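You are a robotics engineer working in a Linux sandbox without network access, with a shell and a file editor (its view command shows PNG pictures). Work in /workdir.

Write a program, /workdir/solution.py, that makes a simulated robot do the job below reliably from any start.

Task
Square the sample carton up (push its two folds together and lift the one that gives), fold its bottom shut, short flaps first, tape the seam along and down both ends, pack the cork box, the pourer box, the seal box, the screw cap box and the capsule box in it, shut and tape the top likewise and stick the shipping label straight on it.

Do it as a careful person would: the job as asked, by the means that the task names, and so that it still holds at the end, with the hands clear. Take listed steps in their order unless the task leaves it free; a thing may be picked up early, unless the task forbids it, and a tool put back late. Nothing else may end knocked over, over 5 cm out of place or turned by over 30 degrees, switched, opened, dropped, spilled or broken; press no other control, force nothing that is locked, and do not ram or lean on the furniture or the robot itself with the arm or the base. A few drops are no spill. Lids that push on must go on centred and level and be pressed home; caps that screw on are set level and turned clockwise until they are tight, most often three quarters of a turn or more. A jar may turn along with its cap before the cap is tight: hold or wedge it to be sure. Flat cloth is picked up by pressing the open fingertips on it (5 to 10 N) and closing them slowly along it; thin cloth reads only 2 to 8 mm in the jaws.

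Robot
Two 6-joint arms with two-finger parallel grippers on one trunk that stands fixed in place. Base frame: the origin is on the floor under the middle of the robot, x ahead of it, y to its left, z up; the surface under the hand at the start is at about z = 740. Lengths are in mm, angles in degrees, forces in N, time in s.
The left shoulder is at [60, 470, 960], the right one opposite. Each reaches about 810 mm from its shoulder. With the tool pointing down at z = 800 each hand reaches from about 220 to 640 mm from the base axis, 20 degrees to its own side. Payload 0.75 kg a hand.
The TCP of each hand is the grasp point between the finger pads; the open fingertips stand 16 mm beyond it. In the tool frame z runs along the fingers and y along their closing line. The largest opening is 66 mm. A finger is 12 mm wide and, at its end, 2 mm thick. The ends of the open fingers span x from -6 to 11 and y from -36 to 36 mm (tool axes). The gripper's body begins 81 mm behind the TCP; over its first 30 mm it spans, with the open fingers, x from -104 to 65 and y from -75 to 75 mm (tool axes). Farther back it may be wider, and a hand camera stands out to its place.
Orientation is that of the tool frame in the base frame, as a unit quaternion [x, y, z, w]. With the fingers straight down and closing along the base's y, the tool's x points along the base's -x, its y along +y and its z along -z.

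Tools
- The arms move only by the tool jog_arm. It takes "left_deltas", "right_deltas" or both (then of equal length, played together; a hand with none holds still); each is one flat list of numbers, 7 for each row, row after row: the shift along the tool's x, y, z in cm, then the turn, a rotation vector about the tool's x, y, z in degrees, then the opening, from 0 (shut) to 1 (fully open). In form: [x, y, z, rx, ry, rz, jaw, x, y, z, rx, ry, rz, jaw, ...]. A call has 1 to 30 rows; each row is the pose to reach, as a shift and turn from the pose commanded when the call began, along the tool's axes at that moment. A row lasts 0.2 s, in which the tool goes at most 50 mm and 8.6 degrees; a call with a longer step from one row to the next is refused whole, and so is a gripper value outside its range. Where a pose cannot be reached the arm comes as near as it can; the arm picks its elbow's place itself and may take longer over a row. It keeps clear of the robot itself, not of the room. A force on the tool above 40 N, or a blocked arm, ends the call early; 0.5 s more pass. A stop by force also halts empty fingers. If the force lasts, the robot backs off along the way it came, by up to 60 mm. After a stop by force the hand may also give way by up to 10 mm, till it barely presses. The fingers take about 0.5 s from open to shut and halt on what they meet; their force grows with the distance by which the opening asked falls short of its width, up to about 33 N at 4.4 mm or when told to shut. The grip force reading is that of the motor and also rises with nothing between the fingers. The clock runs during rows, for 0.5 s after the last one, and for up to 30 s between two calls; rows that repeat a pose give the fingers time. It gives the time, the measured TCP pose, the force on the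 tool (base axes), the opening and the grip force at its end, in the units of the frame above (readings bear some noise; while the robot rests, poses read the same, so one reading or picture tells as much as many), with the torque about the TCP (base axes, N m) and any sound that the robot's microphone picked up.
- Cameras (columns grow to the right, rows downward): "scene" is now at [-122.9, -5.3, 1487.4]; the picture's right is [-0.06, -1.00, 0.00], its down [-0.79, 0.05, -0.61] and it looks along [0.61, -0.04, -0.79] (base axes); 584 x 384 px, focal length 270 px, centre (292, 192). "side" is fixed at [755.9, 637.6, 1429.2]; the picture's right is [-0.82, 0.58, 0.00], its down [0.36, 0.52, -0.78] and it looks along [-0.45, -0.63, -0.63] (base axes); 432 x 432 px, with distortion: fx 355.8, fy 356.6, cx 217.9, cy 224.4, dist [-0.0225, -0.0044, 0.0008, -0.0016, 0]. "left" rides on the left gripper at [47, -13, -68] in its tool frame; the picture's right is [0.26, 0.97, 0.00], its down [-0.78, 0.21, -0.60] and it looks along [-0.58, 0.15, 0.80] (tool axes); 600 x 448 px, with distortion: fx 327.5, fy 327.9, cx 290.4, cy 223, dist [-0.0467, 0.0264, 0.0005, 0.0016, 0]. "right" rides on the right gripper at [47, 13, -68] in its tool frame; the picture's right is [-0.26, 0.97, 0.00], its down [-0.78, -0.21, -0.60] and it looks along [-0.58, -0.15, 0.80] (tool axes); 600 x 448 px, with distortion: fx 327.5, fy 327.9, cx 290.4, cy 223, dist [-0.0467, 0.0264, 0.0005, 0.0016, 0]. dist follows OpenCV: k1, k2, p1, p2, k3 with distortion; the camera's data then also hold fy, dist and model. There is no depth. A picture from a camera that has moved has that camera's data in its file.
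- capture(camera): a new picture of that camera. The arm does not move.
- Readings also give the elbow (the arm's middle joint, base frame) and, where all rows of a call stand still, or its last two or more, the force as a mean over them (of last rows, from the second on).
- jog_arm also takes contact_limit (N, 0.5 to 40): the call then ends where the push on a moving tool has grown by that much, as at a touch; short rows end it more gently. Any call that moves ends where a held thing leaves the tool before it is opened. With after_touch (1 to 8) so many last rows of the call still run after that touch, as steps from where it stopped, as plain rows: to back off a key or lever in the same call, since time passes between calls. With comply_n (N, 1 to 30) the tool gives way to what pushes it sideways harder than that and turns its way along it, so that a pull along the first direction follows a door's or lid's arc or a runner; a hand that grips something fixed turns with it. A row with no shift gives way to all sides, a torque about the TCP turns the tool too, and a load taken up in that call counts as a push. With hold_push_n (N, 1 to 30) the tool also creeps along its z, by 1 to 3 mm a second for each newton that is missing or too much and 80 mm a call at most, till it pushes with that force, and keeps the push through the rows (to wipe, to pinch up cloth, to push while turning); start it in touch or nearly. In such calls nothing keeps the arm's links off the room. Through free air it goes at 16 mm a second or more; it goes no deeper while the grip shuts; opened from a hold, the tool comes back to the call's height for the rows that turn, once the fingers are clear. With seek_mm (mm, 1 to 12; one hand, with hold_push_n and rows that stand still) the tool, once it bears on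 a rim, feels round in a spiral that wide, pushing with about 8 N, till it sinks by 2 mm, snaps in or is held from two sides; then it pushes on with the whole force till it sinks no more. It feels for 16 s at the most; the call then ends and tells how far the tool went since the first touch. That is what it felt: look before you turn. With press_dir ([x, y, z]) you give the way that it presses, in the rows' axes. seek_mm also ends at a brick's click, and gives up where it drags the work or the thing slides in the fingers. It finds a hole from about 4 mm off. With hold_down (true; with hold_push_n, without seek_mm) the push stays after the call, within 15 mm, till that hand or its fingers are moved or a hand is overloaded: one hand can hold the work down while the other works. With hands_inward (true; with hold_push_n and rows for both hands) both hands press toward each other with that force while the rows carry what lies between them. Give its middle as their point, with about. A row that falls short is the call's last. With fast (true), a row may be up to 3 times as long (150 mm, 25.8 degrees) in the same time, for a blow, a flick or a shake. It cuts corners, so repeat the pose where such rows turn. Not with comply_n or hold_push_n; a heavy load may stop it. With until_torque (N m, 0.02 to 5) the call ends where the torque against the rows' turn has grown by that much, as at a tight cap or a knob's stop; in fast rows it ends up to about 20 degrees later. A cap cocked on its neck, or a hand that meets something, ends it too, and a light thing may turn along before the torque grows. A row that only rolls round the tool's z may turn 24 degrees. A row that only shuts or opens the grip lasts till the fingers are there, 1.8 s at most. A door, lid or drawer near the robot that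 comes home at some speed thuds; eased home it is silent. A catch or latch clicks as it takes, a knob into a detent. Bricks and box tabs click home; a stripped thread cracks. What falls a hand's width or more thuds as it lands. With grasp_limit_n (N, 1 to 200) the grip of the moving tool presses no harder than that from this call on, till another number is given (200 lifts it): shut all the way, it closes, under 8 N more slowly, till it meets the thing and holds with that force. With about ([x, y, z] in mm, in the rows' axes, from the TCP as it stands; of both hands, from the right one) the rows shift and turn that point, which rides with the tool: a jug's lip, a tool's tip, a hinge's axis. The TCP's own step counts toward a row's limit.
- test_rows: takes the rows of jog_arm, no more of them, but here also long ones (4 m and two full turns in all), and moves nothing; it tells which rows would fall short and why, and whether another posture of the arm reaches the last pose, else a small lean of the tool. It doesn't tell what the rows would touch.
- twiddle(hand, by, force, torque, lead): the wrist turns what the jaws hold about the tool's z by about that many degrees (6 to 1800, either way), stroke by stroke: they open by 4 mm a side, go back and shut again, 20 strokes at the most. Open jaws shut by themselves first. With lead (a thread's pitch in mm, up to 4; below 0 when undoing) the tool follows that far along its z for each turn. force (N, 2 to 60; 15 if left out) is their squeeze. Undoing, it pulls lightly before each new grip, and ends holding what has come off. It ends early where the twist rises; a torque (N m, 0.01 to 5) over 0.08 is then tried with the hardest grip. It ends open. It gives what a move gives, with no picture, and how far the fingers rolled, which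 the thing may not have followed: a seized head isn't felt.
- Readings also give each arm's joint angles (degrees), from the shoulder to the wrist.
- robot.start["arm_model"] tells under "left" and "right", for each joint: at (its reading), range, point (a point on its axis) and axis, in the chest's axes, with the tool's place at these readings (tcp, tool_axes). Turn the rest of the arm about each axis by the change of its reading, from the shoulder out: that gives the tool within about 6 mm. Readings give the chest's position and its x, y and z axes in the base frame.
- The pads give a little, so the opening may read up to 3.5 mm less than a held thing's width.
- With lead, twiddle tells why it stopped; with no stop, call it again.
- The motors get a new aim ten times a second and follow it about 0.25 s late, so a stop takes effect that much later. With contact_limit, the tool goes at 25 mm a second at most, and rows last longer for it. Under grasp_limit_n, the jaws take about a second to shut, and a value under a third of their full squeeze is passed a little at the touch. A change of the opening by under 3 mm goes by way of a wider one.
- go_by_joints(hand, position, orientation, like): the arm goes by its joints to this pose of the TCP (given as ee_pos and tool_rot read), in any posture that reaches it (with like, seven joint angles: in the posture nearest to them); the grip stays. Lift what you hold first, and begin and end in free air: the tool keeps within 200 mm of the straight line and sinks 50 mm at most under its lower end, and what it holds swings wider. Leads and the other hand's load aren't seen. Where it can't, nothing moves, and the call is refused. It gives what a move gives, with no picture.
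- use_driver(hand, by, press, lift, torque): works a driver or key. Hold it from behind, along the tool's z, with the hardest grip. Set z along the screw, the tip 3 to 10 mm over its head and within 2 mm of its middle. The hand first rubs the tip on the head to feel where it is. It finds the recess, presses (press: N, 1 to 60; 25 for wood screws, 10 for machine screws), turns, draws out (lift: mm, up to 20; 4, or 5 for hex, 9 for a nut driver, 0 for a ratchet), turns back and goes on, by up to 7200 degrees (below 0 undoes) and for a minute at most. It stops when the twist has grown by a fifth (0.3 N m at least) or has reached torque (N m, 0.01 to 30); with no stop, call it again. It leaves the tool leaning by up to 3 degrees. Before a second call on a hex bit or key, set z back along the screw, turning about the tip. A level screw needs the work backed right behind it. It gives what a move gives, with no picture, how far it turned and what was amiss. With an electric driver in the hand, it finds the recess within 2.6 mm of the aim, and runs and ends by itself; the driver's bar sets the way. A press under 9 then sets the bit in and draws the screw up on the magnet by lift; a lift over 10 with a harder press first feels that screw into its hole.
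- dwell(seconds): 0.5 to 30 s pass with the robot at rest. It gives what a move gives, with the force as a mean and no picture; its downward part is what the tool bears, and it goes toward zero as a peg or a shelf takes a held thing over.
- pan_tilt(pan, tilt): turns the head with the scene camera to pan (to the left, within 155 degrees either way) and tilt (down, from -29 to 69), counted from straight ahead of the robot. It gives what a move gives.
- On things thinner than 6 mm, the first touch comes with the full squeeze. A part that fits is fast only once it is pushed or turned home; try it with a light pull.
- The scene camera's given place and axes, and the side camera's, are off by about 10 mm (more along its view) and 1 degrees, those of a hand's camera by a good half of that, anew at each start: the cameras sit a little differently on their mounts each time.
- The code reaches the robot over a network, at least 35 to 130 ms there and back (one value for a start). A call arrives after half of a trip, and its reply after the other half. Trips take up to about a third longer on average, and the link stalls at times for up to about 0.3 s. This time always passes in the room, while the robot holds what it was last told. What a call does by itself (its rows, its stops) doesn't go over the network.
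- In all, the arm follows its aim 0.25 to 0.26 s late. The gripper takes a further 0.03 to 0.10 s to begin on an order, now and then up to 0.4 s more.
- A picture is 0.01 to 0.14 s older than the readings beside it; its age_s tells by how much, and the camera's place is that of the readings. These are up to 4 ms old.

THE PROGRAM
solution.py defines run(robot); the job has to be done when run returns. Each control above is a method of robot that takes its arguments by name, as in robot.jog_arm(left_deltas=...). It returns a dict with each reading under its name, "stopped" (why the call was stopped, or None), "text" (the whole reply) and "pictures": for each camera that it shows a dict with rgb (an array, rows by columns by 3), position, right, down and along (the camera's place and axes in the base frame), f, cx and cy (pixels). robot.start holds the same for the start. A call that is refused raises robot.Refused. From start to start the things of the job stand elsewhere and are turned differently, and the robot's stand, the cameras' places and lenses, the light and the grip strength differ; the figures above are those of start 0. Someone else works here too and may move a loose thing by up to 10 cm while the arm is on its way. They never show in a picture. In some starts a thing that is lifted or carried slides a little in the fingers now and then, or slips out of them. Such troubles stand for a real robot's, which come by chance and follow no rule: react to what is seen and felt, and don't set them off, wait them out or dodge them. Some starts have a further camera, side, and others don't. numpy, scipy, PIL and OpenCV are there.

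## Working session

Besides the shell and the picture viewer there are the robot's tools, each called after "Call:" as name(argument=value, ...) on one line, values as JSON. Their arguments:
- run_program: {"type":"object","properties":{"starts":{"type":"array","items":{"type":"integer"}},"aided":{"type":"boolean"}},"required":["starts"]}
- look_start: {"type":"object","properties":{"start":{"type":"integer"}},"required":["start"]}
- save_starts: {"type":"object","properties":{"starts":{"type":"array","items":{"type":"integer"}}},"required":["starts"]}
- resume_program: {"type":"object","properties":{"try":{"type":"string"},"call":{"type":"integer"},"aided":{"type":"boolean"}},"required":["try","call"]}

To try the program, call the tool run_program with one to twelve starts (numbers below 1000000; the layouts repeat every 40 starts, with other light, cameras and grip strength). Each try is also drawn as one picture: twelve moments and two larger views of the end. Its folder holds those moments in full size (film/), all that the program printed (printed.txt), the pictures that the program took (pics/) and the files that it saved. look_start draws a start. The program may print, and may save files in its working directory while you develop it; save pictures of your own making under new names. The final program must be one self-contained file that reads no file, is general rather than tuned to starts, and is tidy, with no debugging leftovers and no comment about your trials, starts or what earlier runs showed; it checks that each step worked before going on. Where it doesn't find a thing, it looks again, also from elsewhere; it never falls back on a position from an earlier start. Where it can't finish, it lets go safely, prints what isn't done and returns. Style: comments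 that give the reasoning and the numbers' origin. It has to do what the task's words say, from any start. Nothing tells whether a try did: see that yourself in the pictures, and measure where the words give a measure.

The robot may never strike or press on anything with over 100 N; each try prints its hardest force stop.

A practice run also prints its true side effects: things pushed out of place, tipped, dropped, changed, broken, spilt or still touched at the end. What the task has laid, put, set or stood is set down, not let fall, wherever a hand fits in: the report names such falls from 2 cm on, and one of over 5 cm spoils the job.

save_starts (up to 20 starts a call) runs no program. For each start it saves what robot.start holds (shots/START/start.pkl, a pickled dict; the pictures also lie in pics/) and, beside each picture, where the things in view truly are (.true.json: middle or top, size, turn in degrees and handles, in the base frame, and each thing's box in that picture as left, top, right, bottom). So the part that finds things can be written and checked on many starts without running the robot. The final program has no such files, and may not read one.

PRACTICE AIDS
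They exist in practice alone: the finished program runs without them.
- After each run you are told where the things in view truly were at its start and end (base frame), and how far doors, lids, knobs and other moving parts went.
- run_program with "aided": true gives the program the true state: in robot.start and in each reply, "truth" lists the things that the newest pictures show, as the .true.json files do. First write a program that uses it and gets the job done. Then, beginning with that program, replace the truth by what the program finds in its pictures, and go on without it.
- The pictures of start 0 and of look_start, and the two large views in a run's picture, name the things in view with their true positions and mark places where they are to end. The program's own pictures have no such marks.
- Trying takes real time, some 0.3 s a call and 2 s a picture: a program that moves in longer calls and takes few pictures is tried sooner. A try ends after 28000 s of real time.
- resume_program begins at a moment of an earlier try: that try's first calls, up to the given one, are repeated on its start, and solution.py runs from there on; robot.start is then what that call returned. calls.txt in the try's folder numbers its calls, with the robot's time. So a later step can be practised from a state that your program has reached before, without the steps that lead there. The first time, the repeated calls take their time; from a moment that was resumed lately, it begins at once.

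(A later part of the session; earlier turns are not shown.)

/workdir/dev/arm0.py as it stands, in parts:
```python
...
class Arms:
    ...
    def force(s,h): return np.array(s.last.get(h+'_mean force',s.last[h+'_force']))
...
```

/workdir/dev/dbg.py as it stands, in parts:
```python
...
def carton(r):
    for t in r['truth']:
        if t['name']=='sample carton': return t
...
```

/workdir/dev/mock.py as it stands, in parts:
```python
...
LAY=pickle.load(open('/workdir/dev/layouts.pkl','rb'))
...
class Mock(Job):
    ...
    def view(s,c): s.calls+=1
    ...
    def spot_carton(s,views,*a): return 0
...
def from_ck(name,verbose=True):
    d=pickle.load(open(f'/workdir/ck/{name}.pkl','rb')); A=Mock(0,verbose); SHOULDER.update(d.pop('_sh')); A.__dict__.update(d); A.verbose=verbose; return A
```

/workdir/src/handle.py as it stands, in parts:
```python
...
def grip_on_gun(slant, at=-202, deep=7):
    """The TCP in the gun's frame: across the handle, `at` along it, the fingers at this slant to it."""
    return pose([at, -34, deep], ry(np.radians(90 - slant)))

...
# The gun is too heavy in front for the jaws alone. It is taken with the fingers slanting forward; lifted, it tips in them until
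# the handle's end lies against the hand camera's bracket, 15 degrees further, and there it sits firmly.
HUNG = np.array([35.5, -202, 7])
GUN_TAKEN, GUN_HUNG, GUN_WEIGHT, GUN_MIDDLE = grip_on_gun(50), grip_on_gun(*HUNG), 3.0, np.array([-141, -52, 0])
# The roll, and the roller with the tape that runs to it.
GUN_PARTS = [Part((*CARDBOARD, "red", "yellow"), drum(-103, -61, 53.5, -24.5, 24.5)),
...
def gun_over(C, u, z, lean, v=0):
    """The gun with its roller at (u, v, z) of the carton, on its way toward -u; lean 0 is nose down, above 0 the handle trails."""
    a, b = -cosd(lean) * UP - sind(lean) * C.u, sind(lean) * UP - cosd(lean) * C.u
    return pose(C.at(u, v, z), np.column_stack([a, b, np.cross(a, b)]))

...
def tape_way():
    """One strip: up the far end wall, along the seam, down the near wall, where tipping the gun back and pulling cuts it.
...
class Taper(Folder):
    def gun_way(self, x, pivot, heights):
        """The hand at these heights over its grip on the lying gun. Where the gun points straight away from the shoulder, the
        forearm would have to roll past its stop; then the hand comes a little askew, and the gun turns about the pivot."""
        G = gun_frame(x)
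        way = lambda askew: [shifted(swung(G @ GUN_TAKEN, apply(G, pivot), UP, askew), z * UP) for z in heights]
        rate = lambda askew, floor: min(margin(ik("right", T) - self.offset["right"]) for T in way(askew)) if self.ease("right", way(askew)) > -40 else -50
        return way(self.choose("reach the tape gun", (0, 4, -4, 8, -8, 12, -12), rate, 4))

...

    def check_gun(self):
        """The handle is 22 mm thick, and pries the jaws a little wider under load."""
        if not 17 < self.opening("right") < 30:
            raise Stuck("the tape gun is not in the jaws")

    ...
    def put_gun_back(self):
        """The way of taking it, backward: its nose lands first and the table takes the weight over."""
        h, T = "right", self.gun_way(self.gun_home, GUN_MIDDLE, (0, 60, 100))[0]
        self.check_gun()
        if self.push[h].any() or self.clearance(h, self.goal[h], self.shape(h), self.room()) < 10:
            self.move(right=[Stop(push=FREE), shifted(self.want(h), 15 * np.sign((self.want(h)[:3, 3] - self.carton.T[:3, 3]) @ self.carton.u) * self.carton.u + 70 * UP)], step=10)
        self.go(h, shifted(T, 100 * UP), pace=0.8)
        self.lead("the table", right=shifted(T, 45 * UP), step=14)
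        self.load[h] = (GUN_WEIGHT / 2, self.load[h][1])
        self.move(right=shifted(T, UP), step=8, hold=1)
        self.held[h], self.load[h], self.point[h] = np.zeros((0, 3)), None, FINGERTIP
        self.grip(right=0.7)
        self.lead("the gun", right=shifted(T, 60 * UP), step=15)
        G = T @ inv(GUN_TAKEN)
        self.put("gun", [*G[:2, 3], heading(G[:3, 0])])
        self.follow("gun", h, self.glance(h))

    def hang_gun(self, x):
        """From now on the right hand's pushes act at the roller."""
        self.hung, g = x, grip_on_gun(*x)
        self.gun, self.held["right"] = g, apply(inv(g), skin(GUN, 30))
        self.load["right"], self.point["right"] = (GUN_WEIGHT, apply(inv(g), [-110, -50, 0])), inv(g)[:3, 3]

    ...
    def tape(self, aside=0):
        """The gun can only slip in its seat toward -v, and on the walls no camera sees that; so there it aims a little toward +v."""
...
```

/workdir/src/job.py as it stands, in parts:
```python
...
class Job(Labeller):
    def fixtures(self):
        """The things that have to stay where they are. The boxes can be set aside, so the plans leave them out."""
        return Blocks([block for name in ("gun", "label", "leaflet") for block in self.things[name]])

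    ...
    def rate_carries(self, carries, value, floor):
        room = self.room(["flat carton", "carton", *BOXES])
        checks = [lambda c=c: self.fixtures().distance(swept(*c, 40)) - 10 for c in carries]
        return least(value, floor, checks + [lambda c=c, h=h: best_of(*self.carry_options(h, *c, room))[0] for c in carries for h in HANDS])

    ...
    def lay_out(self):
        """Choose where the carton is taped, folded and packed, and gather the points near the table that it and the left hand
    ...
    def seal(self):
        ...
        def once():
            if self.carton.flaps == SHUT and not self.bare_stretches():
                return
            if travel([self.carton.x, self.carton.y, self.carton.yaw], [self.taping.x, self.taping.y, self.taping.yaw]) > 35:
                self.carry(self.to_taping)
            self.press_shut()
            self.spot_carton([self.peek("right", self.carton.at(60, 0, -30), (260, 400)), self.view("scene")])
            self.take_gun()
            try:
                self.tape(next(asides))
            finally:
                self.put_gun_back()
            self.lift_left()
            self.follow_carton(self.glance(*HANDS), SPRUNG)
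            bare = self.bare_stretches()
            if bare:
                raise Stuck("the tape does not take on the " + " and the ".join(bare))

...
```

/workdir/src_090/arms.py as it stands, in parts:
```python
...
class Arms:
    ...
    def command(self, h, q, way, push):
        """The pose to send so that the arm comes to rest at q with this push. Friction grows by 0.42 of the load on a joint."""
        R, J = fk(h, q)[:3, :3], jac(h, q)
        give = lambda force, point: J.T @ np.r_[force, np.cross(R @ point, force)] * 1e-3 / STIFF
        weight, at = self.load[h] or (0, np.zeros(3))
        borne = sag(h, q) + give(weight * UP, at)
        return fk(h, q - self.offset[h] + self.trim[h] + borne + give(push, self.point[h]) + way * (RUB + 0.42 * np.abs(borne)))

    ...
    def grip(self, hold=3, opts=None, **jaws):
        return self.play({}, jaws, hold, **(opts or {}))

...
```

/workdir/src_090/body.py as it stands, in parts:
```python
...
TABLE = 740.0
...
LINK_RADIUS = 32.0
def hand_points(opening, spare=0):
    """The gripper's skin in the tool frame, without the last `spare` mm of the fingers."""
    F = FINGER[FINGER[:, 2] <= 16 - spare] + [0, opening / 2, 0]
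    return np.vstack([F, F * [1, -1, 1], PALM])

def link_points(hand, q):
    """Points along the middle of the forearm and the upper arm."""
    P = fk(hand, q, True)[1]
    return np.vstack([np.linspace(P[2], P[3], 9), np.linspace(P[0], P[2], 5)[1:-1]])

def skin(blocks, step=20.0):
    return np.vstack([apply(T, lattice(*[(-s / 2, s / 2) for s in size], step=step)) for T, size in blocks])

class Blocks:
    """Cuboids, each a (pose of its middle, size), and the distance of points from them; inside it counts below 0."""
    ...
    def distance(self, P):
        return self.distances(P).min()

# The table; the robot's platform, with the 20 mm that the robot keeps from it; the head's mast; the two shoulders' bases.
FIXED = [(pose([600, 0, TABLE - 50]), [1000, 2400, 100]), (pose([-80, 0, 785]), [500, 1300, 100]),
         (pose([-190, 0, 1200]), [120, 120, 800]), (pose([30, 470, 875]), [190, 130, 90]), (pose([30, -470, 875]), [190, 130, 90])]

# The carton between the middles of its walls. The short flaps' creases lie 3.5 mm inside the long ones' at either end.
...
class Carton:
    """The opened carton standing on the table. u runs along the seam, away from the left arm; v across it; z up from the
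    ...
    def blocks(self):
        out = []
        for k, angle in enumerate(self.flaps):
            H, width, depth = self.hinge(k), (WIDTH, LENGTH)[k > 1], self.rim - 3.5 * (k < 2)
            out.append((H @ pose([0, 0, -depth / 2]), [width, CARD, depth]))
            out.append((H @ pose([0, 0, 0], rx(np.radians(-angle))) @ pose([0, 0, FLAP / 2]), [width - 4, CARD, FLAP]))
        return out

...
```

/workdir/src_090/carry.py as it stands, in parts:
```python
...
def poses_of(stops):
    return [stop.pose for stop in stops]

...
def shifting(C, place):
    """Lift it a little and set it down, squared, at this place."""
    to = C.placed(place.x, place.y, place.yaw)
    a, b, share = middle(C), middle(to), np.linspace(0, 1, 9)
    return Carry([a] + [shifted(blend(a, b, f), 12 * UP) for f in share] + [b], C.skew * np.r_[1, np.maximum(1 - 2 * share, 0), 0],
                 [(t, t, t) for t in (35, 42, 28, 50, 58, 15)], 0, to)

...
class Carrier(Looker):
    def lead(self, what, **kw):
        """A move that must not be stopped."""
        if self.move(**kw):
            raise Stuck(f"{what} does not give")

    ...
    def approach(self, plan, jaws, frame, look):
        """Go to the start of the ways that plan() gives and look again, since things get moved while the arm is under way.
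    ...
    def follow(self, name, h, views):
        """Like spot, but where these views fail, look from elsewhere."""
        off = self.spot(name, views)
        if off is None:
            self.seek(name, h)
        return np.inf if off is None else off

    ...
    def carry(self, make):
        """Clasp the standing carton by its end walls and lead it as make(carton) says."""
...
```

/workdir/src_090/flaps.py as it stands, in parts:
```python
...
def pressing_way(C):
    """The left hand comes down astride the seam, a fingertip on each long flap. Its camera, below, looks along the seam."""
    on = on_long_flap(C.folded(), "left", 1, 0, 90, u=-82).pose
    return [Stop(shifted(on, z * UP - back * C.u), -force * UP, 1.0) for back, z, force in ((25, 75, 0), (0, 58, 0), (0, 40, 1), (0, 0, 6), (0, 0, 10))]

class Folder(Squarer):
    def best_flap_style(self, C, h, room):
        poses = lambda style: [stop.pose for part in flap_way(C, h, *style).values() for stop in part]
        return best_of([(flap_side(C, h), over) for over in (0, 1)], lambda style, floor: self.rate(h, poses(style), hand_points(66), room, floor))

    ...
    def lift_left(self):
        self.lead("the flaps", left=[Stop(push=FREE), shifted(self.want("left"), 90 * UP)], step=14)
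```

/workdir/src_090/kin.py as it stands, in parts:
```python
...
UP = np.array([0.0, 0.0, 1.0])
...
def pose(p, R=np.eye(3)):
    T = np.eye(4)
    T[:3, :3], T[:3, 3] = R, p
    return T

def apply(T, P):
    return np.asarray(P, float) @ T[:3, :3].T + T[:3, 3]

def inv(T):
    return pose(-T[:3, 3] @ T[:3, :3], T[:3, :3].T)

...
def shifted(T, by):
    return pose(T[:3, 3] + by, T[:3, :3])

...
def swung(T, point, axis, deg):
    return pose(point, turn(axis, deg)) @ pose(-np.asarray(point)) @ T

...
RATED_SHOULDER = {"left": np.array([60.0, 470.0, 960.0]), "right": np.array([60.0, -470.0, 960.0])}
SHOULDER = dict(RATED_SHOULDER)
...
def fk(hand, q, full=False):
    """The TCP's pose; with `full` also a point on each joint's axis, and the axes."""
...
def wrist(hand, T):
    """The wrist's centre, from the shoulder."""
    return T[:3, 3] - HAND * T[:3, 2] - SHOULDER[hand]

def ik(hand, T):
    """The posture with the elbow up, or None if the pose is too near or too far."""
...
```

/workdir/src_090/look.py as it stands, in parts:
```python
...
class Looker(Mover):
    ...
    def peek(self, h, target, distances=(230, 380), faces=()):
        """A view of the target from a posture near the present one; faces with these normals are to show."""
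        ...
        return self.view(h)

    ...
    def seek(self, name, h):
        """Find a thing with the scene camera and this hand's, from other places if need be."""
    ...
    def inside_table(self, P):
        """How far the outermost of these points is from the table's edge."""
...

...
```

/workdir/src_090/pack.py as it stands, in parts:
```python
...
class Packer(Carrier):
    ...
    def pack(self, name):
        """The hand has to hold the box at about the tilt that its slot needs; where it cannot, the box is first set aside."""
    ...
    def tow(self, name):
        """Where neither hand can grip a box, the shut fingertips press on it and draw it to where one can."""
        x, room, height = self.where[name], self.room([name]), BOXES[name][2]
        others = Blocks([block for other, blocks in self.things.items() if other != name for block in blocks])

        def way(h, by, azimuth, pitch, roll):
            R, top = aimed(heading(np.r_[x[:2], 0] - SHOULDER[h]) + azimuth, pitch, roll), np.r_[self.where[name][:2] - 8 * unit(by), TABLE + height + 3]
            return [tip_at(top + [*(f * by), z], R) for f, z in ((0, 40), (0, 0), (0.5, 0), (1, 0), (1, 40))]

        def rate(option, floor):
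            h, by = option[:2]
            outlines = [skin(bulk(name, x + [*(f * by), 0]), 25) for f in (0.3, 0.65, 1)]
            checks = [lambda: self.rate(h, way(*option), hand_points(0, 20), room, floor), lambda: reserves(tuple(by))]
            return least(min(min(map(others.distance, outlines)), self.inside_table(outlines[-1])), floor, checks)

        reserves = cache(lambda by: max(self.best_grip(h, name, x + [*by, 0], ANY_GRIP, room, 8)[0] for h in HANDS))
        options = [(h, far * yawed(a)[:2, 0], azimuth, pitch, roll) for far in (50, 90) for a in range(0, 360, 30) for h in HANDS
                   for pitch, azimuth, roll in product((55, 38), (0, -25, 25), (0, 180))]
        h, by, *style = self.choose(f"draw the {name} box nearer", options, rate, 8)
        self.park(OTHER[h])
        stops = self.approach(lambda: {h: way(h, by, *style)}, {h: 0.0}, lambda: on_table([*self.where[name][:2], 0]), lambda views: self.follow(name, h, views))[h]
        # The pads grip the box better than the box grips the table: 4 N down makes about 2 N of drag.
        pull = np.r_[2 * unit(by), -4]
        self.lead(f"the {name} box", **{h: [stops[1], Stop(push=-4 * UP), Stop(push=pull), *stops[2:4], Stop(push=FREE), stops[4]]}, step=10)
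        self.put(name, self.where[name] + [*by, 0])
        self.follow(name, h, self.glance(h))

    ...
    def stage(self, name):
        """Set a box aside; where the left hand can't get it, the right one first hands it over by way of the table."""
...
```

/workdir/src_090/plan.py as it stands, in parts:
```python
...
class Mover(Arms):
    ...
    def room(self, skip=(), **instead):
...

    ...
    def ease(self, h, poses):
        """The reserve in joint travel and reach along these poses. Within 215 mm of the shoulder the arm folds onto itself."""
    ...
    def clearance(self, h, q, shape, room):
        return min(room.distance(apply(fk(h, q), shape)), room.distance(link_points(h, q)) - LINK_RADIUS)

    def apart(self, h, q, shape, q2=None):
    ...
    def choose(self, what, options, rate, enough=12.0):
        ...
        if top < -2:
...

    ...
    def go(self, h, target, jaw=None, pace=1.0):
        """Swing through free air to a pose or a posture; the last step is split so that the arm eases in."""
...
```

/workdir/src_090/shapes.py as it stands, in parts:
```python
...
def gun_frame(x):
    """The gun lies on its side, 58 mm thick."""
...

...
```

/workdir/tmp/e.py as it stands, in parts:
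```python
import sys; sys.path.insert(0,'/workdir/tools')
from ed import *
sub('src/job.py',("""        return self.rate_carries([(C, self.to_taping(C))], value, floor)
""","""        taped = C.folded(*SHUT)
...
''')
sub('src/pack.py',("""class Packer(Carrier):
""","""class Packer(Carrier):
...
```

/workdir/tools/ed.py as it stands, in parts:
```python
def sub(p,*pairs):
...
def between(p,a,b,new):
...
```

```bash
cd /workdir && cat > tmp/p1.py <<'E'
import sys; sys.path.insert(0,'/workdir/tools')
from ed import *
sub('src/body.py',('''# The table; the robot's platform, with the 20 mm that the robot keeps from it; the head's mast; the two shoulders' bases.
FIXED = [(pose([600, 0, TABLE - 50]), [1000, 2400, 100]), (pose([-80, 0, 785]), [500, 1300, 100]),
         (pose([-190, 0, 1200]), [120, 120, 800]), (pose([30, 470, 875]), [190, 130, 90]), (pose([30, -470, 875]), [190, 130, 90])]
''','''# The table, the robot's platform, the head's mast and the two shoulders' bases.
FIXED = [(pose([600, 0, TABLE - 50]), [1000, 2400, 100]), (pose([-90, 0, 785]), [500, 1300, 100]),
         (pose([-190, 0, 1200]), [120, 120, 800]), (pose([30, 470, 875]), [190, 130, 90]), (pose([30, -470, 875]), [190, 130, 90])]
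# The robot stops a hand 22 mm short of its platform's front (as test_rows tells), and it goes by its readings for that.
GUARDED = Blocks([(pose([-78, 0, 786]), [500, 1300, 100])])
'''))
sub('src/plan.py',('''        return min(room.distance(apply(fk(h, q), shape)), room.distance(link_points(h, q)) - LINK_RADIUS)
''','''        P = apply(fk(h, q), shape)
        guard = self.guard_gap(h, fk(h, q - self.offset[h]), shape) if P[:, 0].min() < 230 else 99
        return min(room.distance(P), room.distance(link_points(h, q)) - LINK_RADIUS, guard)

    def guard_gap(self, h, sent, shape):
        return GUARDED.distance(apply(sent, shape) + RATED_SHOULDER[h] - SHOULDER[h])
'''))
sub('src/pack.py',('''            checks = [lambda: self.rate(h, way(*option), hand_points(0, 20), room, floor), lambda: reserves(tuple(by))]
''','''            pressing = lambda: self.guard_gap(h, self.command(h, ik(h, way(*option)[1]), 0, -4 * UP), hand_points(0)) - 4
            checks = [lambda: self.rate(h, way(*option), hand_points(0, 20), room, floor), pressing, lambda: reserves(tuple(by))]
'''),("product((55, 38), (0, -25, 25), (0, 180))]","product((55, 38, 78), (0, -25, 25), (0, 180, 90))]"))
between('src/handle.py','    def gun_way(self','    def check_gun','''    def gun_way(self, G, grip, pivot=None):
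        """The hand over its grip on the gun that lies at G: 60 mm up, down at it, and high enough for the hanging gun."""
        T = swung(G @ grip_on_gun(grip.slant), apply(G, grip_on_gun(grip.slant)[:3, 3] if pivot is None else pivot), UP, grip.askew)
        return [shifted(T, z * UP) for z in (60, 0, 110 + 3 * (grip.slant - 50))]

    def gun_grip(self, G, pivot=None):
        """Where the gun points straight away from the shoulder, the forearm would have to roll past its stop; then the hand
        comes a little askew. Where it lies near the shoulder or the platform, the hand comes more steeply."""
        def rate(grip, floor):
            way = self.gun_way(G, grip, pivot)
            if self.ease("right", way) < -40:
                return -50
            postures = [ik("right", T) - self.offset["right"] for T in way]
            return min(*map(margin, postures), self.guard_gap("right", fk("right", postures[1]), hand_points(53)),
                       (np.linalg.norm(wrist("right", way[1])) - 190) / 2)

        return self.choose("reach the tape gun", [GunGrip(slant, askew) for slant in (50, 56, 62, 68) for askew in (0, 4, -4, 8, -8, 12, -12)], rate, 4)

    def take_gun(self):
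        """Hold it lightly at first, so that it tips into its seat as it rises, and only then with full force."""
        h, frame = "right", lambda: gun_frame(self.where["gun"])
        if "gun" not in self.things:
            self.seek("gun", h)
        plan = lambda: {h: self.gun_way(frame(), self.gun_grip(frame()))}
        self.approach(plan, {h: 0.8}, frame, lambda views: self.follow("gun", h, views))
        way = plan()[h]
        self.go(h, way[0])
        self.lead("the way to the gun", right=way[:2], step=12)
        self.grip(right=0.0, hold=5, opts=dict(grasp_limit_n=13))
        del self.things["gun"]
        self.hang_gun(HUNG)
        self.lead("the gun", right=way[2], step=10)
        self.grip(right=0.0, hold=3, opts=dict(grasp_limit_n=200))
        self.check_gun()

''')
sub('src/handle.py',('''        h, T = "right", self.gun_way(self.gun_home, GUN_MIDDLE, (0, 60, 100))[0]
''','''        h, grip = "right", self.gun_grip(gun_frame(self.gun_home), GUN_MIDDLE)
        _, T, high = self.gun_way(gun_frame(self.gun_home), grip, GUN_MIDDLE)
'''),('''        self.go(h, shifted(T, 100 * UP), pace=0.8)
        self.lead("the table", right=shifted(T, 45 * UP), step=14)
''','''        self.go(h, shifted(high, -10 * UP), pace=0.8)
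        self.lead("the table", right=shifted(T, 45 * UP), step=14)
'''),("G = T @ inv(GUN_TAKEN)","G = T @ inv(grip_on_gun(grip.slant))"),
("GUN_TAKEN, GUN_HUNG, GUN_WEIGHT, GUN_MIDDLE = grip_on_gun(50), grip_on_gun(*HUNG), 3.0, np.array([-141, -52, 0])\n",
 "GUN_HUNG, GUN_WEIGHT, GUN_MIDDLE = grip_on_gun(*HUNG), 3.0, np.array([-141, -52, 0])\nGunGrip = namedtuple(\"GunGrip\", \"slant askew\")\n"),
("against the hand camera's bracket, 15 degrees further, and","against the hand camera's bracket, at a slant of 35 degrees, and"))
E
python tmp/p1.py; grep -n "GUN_TAKEN" src/*.py dev/*.py | head; cat src/carry.py; sed -n 1,200p src/flaps.py
```

```text
from look import *
from contextlib import suppress

# ---- Carrying the carton between both hands ----

SIDE = {"left": -1, "right": 1}
# The left jaws are open and the right ones nearly shut. That makes three points of touch, none of which can come off.
CLASP = {"left": 1.0, "right": 0.25}
# The packed carton weighs about 6 N; two pads pressed on with 7 N each bear that by friction, and the walls do not mind.
SQUEEZE = 7.0

def middle(C):
    """The frame in the middle of the four walls, square to the end walls."""
    return C.T @ pose([0, 0, -LONG_WALL / 2], yawed(-C.skew))

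def clasp(h, M, tilt, roll, out=0, high=0, skew=0):
    """Both fingertips `out` from the end wall on this hand's side, pointing down by `tilt`, so that their edge touches."""
    wall = SIDE[h] * (LENGTH / 2 * yawed(skew)[:, 0] + [CARD / 2 + out + 6.5 * abs(sind(tilt)), 0, 0])
    return M @ tip_at(wall + high * UP, aimed(90 + 90 * SIDE[h], tilt, roll))

def poses_of(stops):
    return [stop.pose for stop in stops]

# frames, skews: the carton on its way; tilts: choices for the hands' tilt when it has turned by 0, 90 and 180 degrees;
# high: where on the walls they press; result: the Carton afterwards.
Carry = namedtuple("Carry", "frames skews tilts high result")

def shifting(C, place):
    """Lift it a little and set it down, squared, at this place."""
    to = C.placed(place.x, place.y, place.yaw)
    a, b, share = middle(C), middle(to), np.linspace(0, 1, 9)
    return Carry([a] + [shifted(blend(a, b, f), 12 * UP) for f in share] + [b], C.skew * np.r_[1, np.maximum(1 - 2 * share, 0), 0],
                 [(t, t, t) for t in (35, 42, 28, 50, 58, 15)], 0, to)

def overturning(C, to):
    """Turn it about its seam toward the robot and set it down as `to`. Its open flaps reach 163 mm from that axis, hence the
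    height. The fingertips roll on the walls meanwhile, so the hands come from above at both ends."""
    frames = [middle(C)]
    for f in np.linspace(0, 1, 19):
        z = np.interp(f, [0, 0.15, 0.55, 1], [155, 180, 180, UPRIGHT - LONG_WALL / 2 + 25])
        x, y, yaw = np.add([C.x, C.y, C.yaw], f * np.subtract([to.x, to.y, to.yaw], [C.x, C.y, C.yaw]))
        frames.append(pose([x, y, TABLE + z], yawed(yaw) @ rx(np.pi * f)))
    frames.append(shifted(frames[-1], -27 * UP))
    return Carry(frames, np.zeros(21), [(a, m, -b) for b in (38, 44, 30) for a in (25, 40, 10) for m in (0, -15, 15, -30, 30)], -12, to)

def carry_way(h, carry, roll, tilts):
    frames, n = carry.frames, len(carry.frames)
    t = np.interp(np.degrees(np.arccos(np.clip([M[2, 2] for M in frames], -1, 1))), [0, 90, 180], tilts)
    steps = [(0, 30, 0), (0, 0, 0)] + [(i, -1, SQUEEZE) for i in range(n)] + [(-1, 2, 0), (-1, 30, 0)]
    return [Stop(clasp(h, frames[i], t[i], roll, out, carry.high, carry.skews[i]), -SIDE[h] * force * frames[i][:3, 0]) for i, out, force in steps]

class Carrier(Looker):
    def lead(self, what, **kw):
        """A move that must not be stopped."""
        if self.move(**kw):
            raise Stuck(f"{what} does not give")

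    def let_go(self, *hands):
        """Stop pressing, open the jaws a little and back away from whatever the hands touch."""
        for h in hands or HANDS:
            self.push[h], self.point[h] = FREE, FINGERTIP
            self.held[h], self.load[h] = np.zeros((0, 3)), None
            self.resync(h)
            T = self.want(h)
            ways = ([shifted(backed(T, f * back), f * up * UP) for f in (0.5, 1)] for back, up in ((70, 25), (45, 50), (0, 70), (40, 0), (0, 30), (0, 0)))
            way = best_of(ways, lambda way, floor: self.ease(h, [T, *way]), min(self.ease(h, [T]) - 3, 0))[1]
            with suppress(Stuck):
                self.move(**{h: [Stop(jaw=min(1.0, self.opening(h) / 66 + 0.3)), *way]}, step=14)

    def approach(self, plan, jaws, frame, look):
        """Go to the start of the ways that plan() gives and look again, since things get moved while the arm is under way.
        Up to 12 mm the ways are shifted along with frame() and returned; beyond that they are planned anew. Where the
        thing doesn't show from there, look() has sought it from elsewhere, and the fourth time that has to do."""
        for last in (False, False, False, True):
            ways, before = plan(), frame()
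            for h in ways:
                self.go(h, as_stop(ways[h][0]).pose, jaw=jaws[h])
            self.settle(*ways, tol=2)
            if last or look(self.glance(*ways)) < 12:
                D = frame() @ inv(before)
                return {h: [w._replace(pose=D @ w.pose) if isinstance(w, Stop) else D @ w for w in way] for h, way in ways.items()}

    def follow(self, name, h, views):
        """Like spot, but where these views fail, look from elsewhere."""
        off = self.spot(name, views)
        if off is None:
            self.seek(name, h)
        return np.inf if off is None else off

    def follow_carton(self, views, *other_flaps):
        off = self.spot_carton(views, *other_flaps)
        for h in HANDS:
            if off is None:
                views = views[1:] + [self.peek(h, self.carton.at(0, 0, 0), (330, 480))]
                off = self.spot_carton([self.view("scene")] + views, *other_flaps)
        if off is None:
            raise Stuck("the carton is not standing as it should")
        return off

    def carry_options(self, h, C, carry, room):
        """The styles (roll, tilts) of a carry, and their rating: the hand's body must also clear the carton's own flaps."""
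        own = Blocks([(inv(carry.frames[0]) @ T, size) for T, size in C.blocks()])
        shape, stub = hand_points(66 * CLASP[h]), hand_points(66 * CLASP[h], 45)

        def rate(option, floor):
            gaps = [own.distance(apply(clasp(h, np.eye(4), t, option[0], 0, carry.high, C.skew), stub)) for t in option[1]]
            return min(min(gaps) + 4, self.rate(h, poses_of(carry_way(h, carry, *option)), shape, room, floor))

        return [(roll, t) for t in carry.tilts for roll in (0, 180)], rate

    def carry(self, make):
        """Clasp the standing carton by its end walls and lead it as make(carton) says."""
        def plan():
            carry, room = make(self.carton), self.room(["carton"])
            return {h: carry_way(h, carry, *self.choose("carry the carton", *self.carry_options(h, self.carton, carry, room))) for h in HANDS}

        ways = self.approach(plan, CLASP, lambda: self.carton.T, self.follow_carton)
        for part, step in ((slice(0, 3), 10), (slice(3, -3), 18), (slice(-3, -2), 8), (slice(-2, None), 10)):
            self.lead("the carton", **{h: ways[h][part] for h in HANDS}, step=step, deg=6)
            self.watch("carrying")
        self.place(make(self.carton).result)
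        self.follow_carton(self.glance(*HANDS))

    def watch(self, tag):
        pass
from square import *

# ---- Folding the flaps ----

# The four flaps' angles when let go: a flap springs back to about 0.6 of (its greatest bend less 12 degrees). After the short
# ones are tucked in; after all are folded; under the tape or a hand; and what a folding that broke off may leave.
TUCKED, SPRUNG, SHUT = (52, 52, 0, 0), (87, 87, 48, 48), (90, 90, 90, 90)
HALF_DONE = [(87, 87, 22, 48), (87, 87, 48, 22), (60, 60, 22, 22), TUCKED]
# A long flap locks against the edge of a short one that is not quite down, so the short ones must be held while it starts.
# Each hand does both: its jaws come astride a long flap, the inner finger pressing the short flap down. At this distance from
# the middle and this pitch, the finger's belly clears the short crease and the jaws' rail clears the long flap.
FINGER_U, FINGER_PITCH = 96.0, 49.0
# Turned in this far, a long flap holds the short ones down; at the second angle it is then free of stress and can be let go.
TURNED, SLACK = 52.0, 21.0
# Where the hands push the long flaps. The right one pushes near the middle, so that it doesn't turn the carton.
PUSH_U = {"left": -FINGER_U, "right": -15.0}

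def flap_side(C, h):
    """On which side of the seam this hand works: at the corner that is still a little sharp, so that its push squares the
    carton. Overturning swaps those corners."""
    return SIDE[h] * (1 if C.rim == BOTTOM_UP else -1)

def fingers_inward(C, h, over, pitch=FINGER_PITCH, roll=0):
    """Tool axes for a hand that comes from its own end of the carton; over: whether its camera is above."""
    return turn(C.u, roll) @ aimed(C.yaw - C.skew + 90 + 90 * SIDE[h], pitch, 180 * over)

def on_short_flap(C, h, over, angle, r, v, off=0, pitch=FINGER_PITCH):
    """The open fingertips on the short flap at this hand's end, r from its crease; the middle between them is at v.
    The push is what the crease's spring (50 to 105 N mm) takes, so the soft arm stays on its way."""
    x = np.interp(angle - pitch, [-15, 15], [9, -4] if over else [-4, 9])
    torque = np.interp(angle, [0, 12, 90], [0, 50, 105]) * (off == 0)
    return Stop(tip_at(C.on_flap(SIDE[h] > 0, angle, r, v, off), fingers_inward(C, h, over, pitch), x), (-SIDE[h] * cosd(angle) * C.u - sind(angle) * UP) * torque / r, 1.0)

def tucking_way(C, h, over):
    """Both open fingertips push the short flap in: one near its middle, one toward the corner that is still a little sharp.
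    The flap only fits between the long ones when the corners are square, so it squares the tube as it enters."""
    def at(angle, off=0):
        D = C.placed(C.x, C.y, C.yaw, np.interp(angle, [0, 20], [C.skew, 0]))
        return on_short_flap(D, h, over, angle, np.interp(angle, [0, 90], [56, 43]), 20 * SIDE[h] * (C.rim == BOTTOM_UP), off, 37)

    return [at(0, 35), at(0, 8)] + [at(angle) for angle in np.linspace(0, 100, 11)] + [at(80), at(55, 1), at(35, 25)]

def on_long_flap(C, h, side, over, angle, r=53.5, off=0, u=None):
    """The left hand's outer fingertip on the long flap on this side, or the right hand's shut ones, leaning out to clear it."""
    R, jaw = (fingers_inward(C, h, over), 1.0) if h == "left" else (fingers_inward(C, h, over, 58, -14 * side), 0.0)
    T = tip_at(C.on_flap(2 + (side > 0), angle, r, u or PUSH_U[h], off), R, x=-4 if over else 9, y=(35 * jaw - 2) * np.sign(side * C.v @ R[:, 1]))
    return Stop(T, (-side * cosd(angle) * C.v - sind(angle) * UP) * (0.5 + angle / 30) * (off == 0), jaw)

def flap_way(C, h, side, over):
    """The jaws come astride the long flap on this side and the inner finger folds the short flap down. They clamp the long
    flap and turn it in, rock it if need be, bring it back to where it is slack and come out, and then push it shut."""
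    C, rest, start = C.folded(), min(C.flaps[SIDE[h] > 0] - 10, 50), max(C.flaps[2 + (side > 0)], SLACK)
    short = lambda angle, off=0: on_short_flap(C, h, over, angle, np.interp(angle, [0, 80], [48, LENGTH / 2 - FINGER_U]), side * WIDTH / 2, off)
    turned = lambda angle: swung(short(91).pose, C.at(0, side * WIDTH / 2, 0), C.u, side * angle)
    long = lambda *at, **kw: on_long_flap(C, h, side, over, *at, **kw)
    if h == "left":
        out = [Stop(shifted(turned(SLACK), 13 * UP), jaw=1.0), long(SLACK, 28, 24)]
    else:
        out = [Stop(shifted(turned(SLACK), 10 * UP), jaw=0.4), Stop(shifted(turned(SLACK), 48 * C.u + 14 * UP)), long(SLACK, off=22, u=145)]
    return dict(short=[Stop(shifted(short(rest, 12).pose, (28 + rest / 3) * SIDE[h] * C.u + 15 * UP)), short(rest, 12)] + [short(a) for a in np.linspace(rest, 91, 10)],
                turn=[Stop(turned(a)) for a in np.linspace(0, TURNED, 4)[1:]],
                rock=[Stop(turned(TURNED - back)) for back in (10, -2, 16, -2, 22, -2)],
                out=[Stop(turned(SLACK), FREE), Stop(turned(SLACK), jaw=0.15), *out],
                long=[long(start, off=15)] + [long(a) for a in np.linspace(start, 90, 8)])

def pressing_way(C):
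    """The left hand comes down astride the seam, a fingertip on each long flap. Its camera, below, looks along the seam."""
    on = on_long_flap(C.folded(), "left", 1, 0, 90, u=-82).pose
    return [Stop(shifted(on, z * UP - back * C.u), -force * UP, 1.0) for back, z, force in ((25, 75, 0), (0, 58, 0), (0, 40, 1), (0, 0, 6), (0, 0, 10))]

class Folder(Squarer):
    def best_flap_style(self, C, h, room):
        poses = lambda style: [stop.pose for part in flap_way(C, h, *style).values() for stop in part]
        return best_of([(flap_side(C, h), over) for over in (0, 1)], lambda style, floor: self.rate(h, poses(style), hand_points(66), room, floor))

    def lagging(self, *hands):
        return max(gap(self.tcp(h), self.want(h))[0] for h in hands)

    def best_tuck(self, C, h, room):
        return best_of((0, 1), lambda over, floor: self.rate(h, poses_of(tucking_way(C, h, over)), hand_points(66), room, floor))

    def tuck(self):
        """Fold both short flaps at once, so that the two pushes cancel."""
        plan = lambda: {h: tucking_way(self.carton, h, self.best_tuck(self.carton, h, self.room(["carton"]))[1]) for h in HANDS}
        self.approach(plan, dict(left=1.0, right=1.0), lambda: self.carton.T, self.follow_carton)
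        way = plan()
        for part in (slice(0, 5), slice(5, 9), slice(9, 13), slice(13, None)):
            self.lead("a short flap", **{h: way[h][part] for h in HANDS}, step=7)
            self.watch("tuck")
        self.place(self.carton.folded(*TUCKED))
        self.follow_carton(self.glance(*HANDS))

    def flap_ways(self):
        C, room = self.carton, self.room(["carton"])
        return {h: flap_way(C, h, *self.best_flap_style(C, h, room)[1]) for h in HANDS}

    def wedged(self):
        """How far the right hand's long flap is behind its aim: by what that hand lags and by what the carton has pushed the left one along."""
        lag = {h: (self.tcp(h) - self.want(h))[:3, 3] for h in HANDS}
        return (lag["right"] - lag["left"]) @ self.carton.v * flap_side(self.carton, "right")

    def sweep(self, h, way, rocking=()):
        """Push a long flap shut. Halfway, a lag of over 12 mm means that it has caught on a short flap's edge. The left hand
        then eases its own flap and turns it in again, which lets the short flaps slip over and under."""
        self.trim[h] = np.zeros(6)
        self.lead("a long flap", **{h: way[:-4]}, step=12)
        self.watch("50")
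        for back, forth in zip(rocking[::2], rocking[1::2]):
            if self.wedged() > 12:
                self.lead("a long flap", left=[back, forth], deg=5)
                self.watch(f"rocked {self.wedged():.0f}")
        if self.lagging(h) < 18:
            self.lead("a long flap", **{h: way[-4:] + [Stop(push=-10 * UP)]}, step=7)
            self.watch("90")
        if self.lagging(h) > 16:
            raise Stuck("the flaps jam")

    def fold_flaps(self):
        """Both hands turn their long flaps in over the short ones. While the left one holds on, and so keeps the short flaps
        down and the carton in place, the right one shuts its flap; then they change parts."""
        self.approach(lambda: {h: way["short"][:1] for h, way in self.flap_ways().items()}, dict(left=1.0, right=1.0), lambda: self.carton.T, self.follow_carton)
        way = self.flap_ways()
        self.lead("a short flap", **{h: way[h]["short"] for h in HANDS}, step=7)
        self.watch("down")
        self.settle(*HANDS, tol=2)
        self.watch("settled")
        # A flap that already leans in slides along the pads as they shut, which ends the call early.
        if self.move(**{h: Stop(jaw=0.0) for h in HANDS}, hold=2):
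            self.grip(left=0.0, right=0.0)
        self.watch("clamped")
        if self.lagging(*HANDS) > 14:
            raise Stuck("the long flaps are not between the jaws")
        self.lead("a long flap", **{h: way[h]["turn"] for h in HANDS}, deg=5)
        self.watch("turned")
        self.place(self.carton.folded(*SPRUNG))
        self.lead("a long flap", left=Stop(push=-5 * UP))
        self.lead("a long flap", right=way["right"]["out"][:3], deg=5, hold=1)
        self.watch("opened")
        try:
            self.sweep("right", way["right"]["out"][3:] + way["right"]["long"], way["left"]["rock"])
        except Stuck:
            self.let_go("right")
            raise
        finally:
            self.move(left=way["left"]["out"][:3], deg=5, hold=1)
        self.sweep("left", way["left"]["out"][3:] + way["left"]["long"])

    def finish_flaps(self):
        """One long flap already holds the short ones down: that one is pressed shut first, and then the other goes freely."""
        plan = lambda: {h: [Stop(shifted(way["long"][0].pose, 45 * UP)), *way["long"]] for h, way in self.flap_ways().items()}
        way = self.approach(plan, dict(left=1.0, right=0.0), lambda: self.carton.T, self.follow_carton)
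        left_first = self.carton.flaps[2 + (self.carton.rim == UPRIGHT)] > 40
        for h in HANDS if left_first else HANDS[::-1]:
            self.sweep(h, way[h])

    def flaps_in_reach(self):
        C, room = self.carton, self.room(["carton"])
        return all(self.best_flap_style(C, h, room)[0] > -3 for h in HANDS)

    def shut_flaps(self, home):
        """Fold the short flaps in and the long ones over them; let go, the long ones spring back halfway. A carton that has
        got out of reach is first carried back to `home`."""
        for _ in range(4):
            try:
                if not self.flaps_in_reach():
                    self.carry(lambda C: shifting(C, home))
                if not any(self.carton.flaps):
                    self.tuck()
                self.finish_flaps() if max(self.carton.flaps[2:]) > 40 else self.fold_flaps()
                self.lead("a long flap", right=[Stop(push=FREE), shifted(self.want("right"), 90 * UP + 40 * self.carton.u)], step=20)
                self.lift_left()
                self.place(self.carton.folded(*SPRUNG))
            except Stuck as trouble:
                self.note("trouble", trouble, None)
                print(f"Folding again, as {trouble}.")
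                self.let_go()
            self.follow_carton(self.glance(*HANDS), *{SPRUNG, *HALF_DONE} - {self.carton.flaps})
            if self.carton.flaps == SPRUNG:
                return
        raise Stuck("the flaps do not fold")

    def press_shut(self):
        plan = lambda: {"left": pressing_way(self.carton)}
        self.lead("the long flaps", **self.approach(plan, dict(left=1.0), lambda: self.carton.T, self.follow_carton), step=8)
        self.place(self.carton.folded(*SHUT))
        self.watch("pressed")

    def lift_left(self):
        self.lead("the flaps", left=[Stop(push=FREE), shifted(self.want("left"), 90 * UP)], step=14)
```

```bash
cd /workdir && cat > tmp/p1.py <<'E'
import sys; sys.path.insert(0,'/workdir/tools')
from ed import *
sub('src/job.py',('''            self.spot_carton([self.peek("right", self.carton.at(60, 0, -30), (260, 400)), self.view("scene")])
            self.take_gun()
            try:
                self.tape(next(asides))
            finally:
                self.put_gun_back()
            self.lift_left()
''','''            with ExitStack() as afterwards:
                afterwards.callback(self.lift_left)
                self.spot_carton([self.peek("right", self.carton.at(60, 0, -30), (260, 400)), self.view("scene")])
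                self.take_gun()
                afterwards.callback(self.put_gun_back)
                self.tape(next(asides))
'''))
sub('src/carry.py',("from contextlib import suppress","from contextlib import ExitStack, suppress"))
E
python tmp/p1.py; export OMP_NUM_THREADS=1 OPENBLAS_NUM_THREADS=1; cat > tmp/k5.py <<'E'
import sys; sys.path[:0]=['/workdir/dev']
from mock import *
A=from_ck('090_start98_s0'); print({k:v.round() for k,v in A.where.items()},{h:np.degrees(A.offset[h]) for h in HANDS}); print(LAY[18]['gun'],LAY[18]['leaflet'])
def parts(A,x):
    C, room = Carton(*x, BOTTOM_UP), A.room(["flat carton", "carton", "gun", *BOXES])
    gun, upright = np.vstack([hand_points(22), apply(inv(GUN_HUNG), skin(GUN, 40))]), Carton(*x, UPRIGHT)
    ways = [[gun_over(D, *stop[:3]) @ GUN_HUNG for stage in tape_way() for stop in stage.stops] for D in (C, upright)]
    return np.round([A.fixtures().distance(skin(C.blocks(), 40)) - 15, A.inside_table(C.at(-LENGTH / 2, -WIDTH / 2, 0)) / 5 + 14,*[f for w in ways for f in (A.ease('right',w)+6,A.rate('right',w,gun,room)+6)],A.rate("left", poses_of(pressing_way(C)), hand_points(66), room),*[A.best_flap_style(upright, h, room)[0] for h in HANDS],A.rate_carries([(upright, shifting(upright, upright))], 99, -99) + 4])
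for x in ([370,-190,-49],[355,-210,-52],[355,-190,-49],[355,-170,-49],[340,-190,-52],[370,-150,-49],[340,-170,-55],[340,-210,-55]): print(x,parts(A,x))
try: A.lay_out()
except Stuck as e: print(e)
E
python tmp/k5.py
```

```text
{'flat carton': array([ 273., -265.,  -94.]), 'leaflet': array([ 536., -352.,  -10.]), 'label': array([508., -22., -10.]), 'gun': array([ 473., -646.,   30.]), 'cork': array([302., -62.,  85.]), 'pourer': array([337., 204., 106.]), 'seal': array([398., -26., 109.]), 'screw cap': array([251.,  95.,   4.]), 'capsule': array([449., 217., 143.])} {'left': array([ 1.4, -0.6,  0.2, -5.7, -0.4, -3.9]), 'right': array([-0.4, -0.1, -0.2,  1.3,  2.7, -0.9])}
[ 527.5 -639.5   31.3] [ 588.2 -317.    -9. ]
[370, -190, -49] [ 25.  28.   9.  -5.  22. -42.  12.  16.  11.   4.]
[355, -210, -52] [ 37.  26.   9.   9.  23. -22.   5.  14.  18.  -3.]
[355, -190, -49] [ 40.  25.   8.   8.  21. -29.  14.  16.  15.  -7.]
[355, -170, -49] [ 43.  25.  -5.  -5.   8. -26.  26.  14.  15.  -7.]
[340, -190, -52] [ 55.  22.  -5.  -5.   8. -10.  20.  14.  20. -12.]
[370, -150, -49] [ 19.  28. -65. -65.  -4. -36.  32.  12.  12.   3.]
[340, -170, -55] [ 54.  23. -66. -66. -65. -65.  31.  11.  22.  -8.]
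[340, -210, -55] [53. 23. -2. -2. 11. -1. 10. 15. 22. -8.]
   tape the carton [ 355 -200  -55] -12.3
there is no way to tape the carton
```

```bash
cd /workdir && grep -l "layouts.pkl" dev/*.py tmp/*.py tools/*.py; cat src/shapes.py; cat tools/truth.py; du -sh shots runs ck; df -h . | tail -1
```

```text
dev/mock.py
tmp/lay.py
tmp/t6.py
from sight import *

# ---- The things ----

CARDBOARD = ("card", "tape")
# Height of the lying carton's lower folds, which hinge on the inside of the card.
HINGE = 3.7

def lying_blocks(angle):
    """The carton lying on a long wall, from that wall's middle, with its short walls at this angle (2 when flat). Inside it
    is 240 by 170. Each side makes two blocks: the wall, and a narrower, longer one for its flaps."""
    A, B, side = np.array([-120, 0, HINGE]), np.array([120, 0, HINGE]), 170 * np.array([cosd(angle), 0, sind(angle)])
    blocks = []
    for p, q, height in ((A, B, LONG_WALL), (B, B + side, SHORT_WALL), (B + side, A + side, LONG_WALL), (A + side, A, SHORT_WALL)):
        T = pose((p + q) / 2, ry(-np.arctan2(q[2] - p[2], q[0] - p[0]))) @ pose([0, 0, -2.1])
        blocks += [(T, [np.linalg.norm(q - p) + more, height + flaps, CARD]) for more, flaps in ((1.2, 0), (-5.2, 2 * FLAP))]
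    return blocks

def cardboard(blocks):
    return [Part(CARDBOARD, apply(T, cuboid(size))) for T, size in blocks]

def drum(x, y, radius, low, high):
    return np.array([[x + radius * cosd(a), y + radius * sind(a), z] for a in range(0, 360, 15) for z in (low, high)])

def ground(*patches):
    """Bare table that has to show beside a thing."""
    return [Part(("table",), corners(xs, ys, (0, 1))) for xs, ys in patches]

BOXES = {"cork": (90, 50, 38), "pourer": (100, 48, 40), "seal": (70, 45, 34), "screw cap": (92, 50, 36), "capsule": (85, 42, 40)}
BOX_COLOURS = {"cork": ("red",), "pourer": ("blue",), "seal": ("green",), "screw cap": ("yellow",), "capsule": ("white", "grey")}
LABEL = (114.0, 76.0)

# parts: what is seen of it; area and yaws: the part of the table where it is first looked for; around: what has to show
# beside it, which tells the three white things apart. The label lies 75 mm up on its feeder; of the leaflet, which leans
# back on a stand, only the lower edge is used; of the gun, the roll and the handle.
Thing = namedtuple("Thing", "parts area yaws around", defaults=((),))
THINGS = {
    "flat carton": Thing(cardboard(lying_blocks(2)), ((200, 640), (-400, 120)), np.arange(-150, -29, 4)),
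    "leaflet": Thing([Part(("white", "grey", *CARDBOARD), np.array([[x, y, z] for x, z in ((0, 0), (32, 60), (35, 66)) for y in (-210, 210)]), loose=(4, 5))],
                     ((520, 820), (-470, -80)), np.arange(-32, 33, 4), ground(((-40, -8), (-210, 210)), ((-20, 60), (225, 260)), ((-20, 60), (-260, -225)))),
    "label": Thing([Part(("white",), cuboid((*LABEL, 0.2)) + [0, 0, 75])], ((400, 780), (-150, 380)), np.arange(-78, 79, 6),
                   [Part(("dark", "grey"), corners(xs, ys, (70, 75))) for xs, ys in (((62, 84), (-55, 55)), ((-30, 80), (43, 58)), ((-30, 80), (-58, -43)))]),
    "gun": Thing([Part(("red", "yellow", *CARDBOARD), drum(-103, 61, 53.5, 5, 54)), Part(("red",), corners((-295, -163), (23, 45), (15, 43)))],
                 ((250, 850), (-850, -150)), np.arange(0, 360, 5)),
    **{name: Thing([Part(BOX_COLOURS[name], cuboid(size) + [0, 0, size[2] / 2])], ((150, 760), (-330, 500)), np.arange(0, 180, 10),
                   ground(((-size[0], size[0]), (-size[0], size[0]))) * (name == "capsule")) for name, size in BOXES.items()}}

def gun_frame(x):
    """The gun lies on its side, 58 mm thick."""
    return on_table(x, 29) @ pose([0, 0, 0], np.diag([1, -1, -1]))

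def bulk(name, x):
    """The blocks that a thing at (x, y, yaw) fills."""
    T = on_table(x)
    if name in BOXES:
        return [(on_table(x, BOXES[name][2] / 2), BOXES[name])]
    if name == "gun":
        return [(gun_frame(x) @ B, size) for B, size in GUN]
    if name == "label":
        return [(T @ pose([26, 0, 37.5]), [120, 122, 75]), (T @ pose([0, 0, 73]), [*LABEL, 4])]
    if name == "leaflet":
        return [(T @ pose([0, 0, 0], ry(np.radians(26))) @ pose([45, 0, 152]), [94, 426, 304])]
    return [(T @ pose([85, 0, 7]), [412, 273, 14])]
import json,glob,pickle
def load(n):
    seen={}
    for f in sorted(glob.glob(f'/workdir/shots/{n}/pics/*.true.json')):
        for t in json.load(open(f))['things']:
            t=dict(t); t.pop('box',None); seen[t['name']]=t
    return seen
def start(n): return pickle.load(open(f'/workdir/shots/{n}/start.pkl','rb'))
161M	shots
11G	runs
87M	ck
/dev/vda        252G   13G   69G  16% /
```

Call:
save_starts(starts=[1018,1058,1098,1138,1178,1218,1026,1066,1106,1146,1030,1070,1110,1150,1006,1046,1012,1052,1020,1060])

```text
shots/1018: start.pkl, pics/000_scene.true.json, pics/000_right.true.json, pics/000_left.true.json, pics/000_side.true.json
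shots/1058: start.pkl, pics/000_scene.true.json, pics/000_right.true.json, pics/000_left.true.json, pics/000_side.true.json
shots/1098: start.pkl, pics/000_scene.true.json, pics/000_right.true.json, pics/000_left.true.json, pics/000_side.true.json
shots/1138: start.pkl, pics/000_scene.true.json, pics/000_right.true.json, pics/000_left.true.json, pics/000_side.true.json
shots/1178: start.pkl, pics/000_scene.true.json, pics/000_right.true.json, pics/000_left.true.json, pics/000_side.true.json
shots/1218: start.pkl, pics/000_scene.true.json, pics/000_right.true.json, pics/000_left.true.json, pics/000_side.true.json
shots/1026: start.pkl, pics/000_scene.true.json, pics/000_right.true.json, pics/000_left.true.json, pics/000_side.true.json
shots/1066: start.pkl, pics/000_scene.true.json, pics/000_right.true.json, pics/000_left.true.json, pics/000_side.true.json
shots/1106: start.pkl, pics/000_scene.true.json, pics/000_right.true.json, pics/000_left.true.json, pics/000_side.true.json
shots/1146: start.pkl, pics/000_scene.true.json, pics/000_right.true.json, pics/000_left.true.json, pics/000_side.true.json
shots/1030: start.pkl, pics/000_scene.true.json, pics/000_right.true.json, pics/000_left.true.json, pics/000_side.true.json
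shots/1070: start.pkl, pics/000_scene.true.json, pics/000_right.true.json, pics/000_left.true.json, pics/000_side.true.json
shots/1110: start.pkl, pics/000_scene.true.json, pics/000_right.true.json, pics/000_left.true.json, pics/000_side.true.json
shots/1150: start.pkl, pics/000_scene.true.json, pics/000_right.true.json, pics/000_left.true.json, pics/000_side.true.json
shots/1006: start.pkl, pics/000_scene.true.json, pics/000_right.true.json, pics/000_left.true.json, pics/000_side.true.json
shots/1046: start.pkl, pics/000_scene.true.json, pics/000_right.true.json, pics/000_left.true.json, pics/000_side.true.json
shots/1012: start.pkl, pics/000_scene.true.json, pics/000_right.true.json, pics/000_left.true.json, pics/000_side.true.json
shots/1052: start.pkl, pics/000_scene.true.json, pics/000_right.true.json, pics/000_left.true.json, pics/000_side.true.json
shots/1020: start.pkl, pics/000_scene.true.json, pics/000_right.true.json, pics/000_left.true.json, pics/000_side.true.json
shots/1060: start.pkl, pics/000_scene.true.json, pics/000_right.true.json, pics/000_left.true.json, pics/000_side.true.json
```

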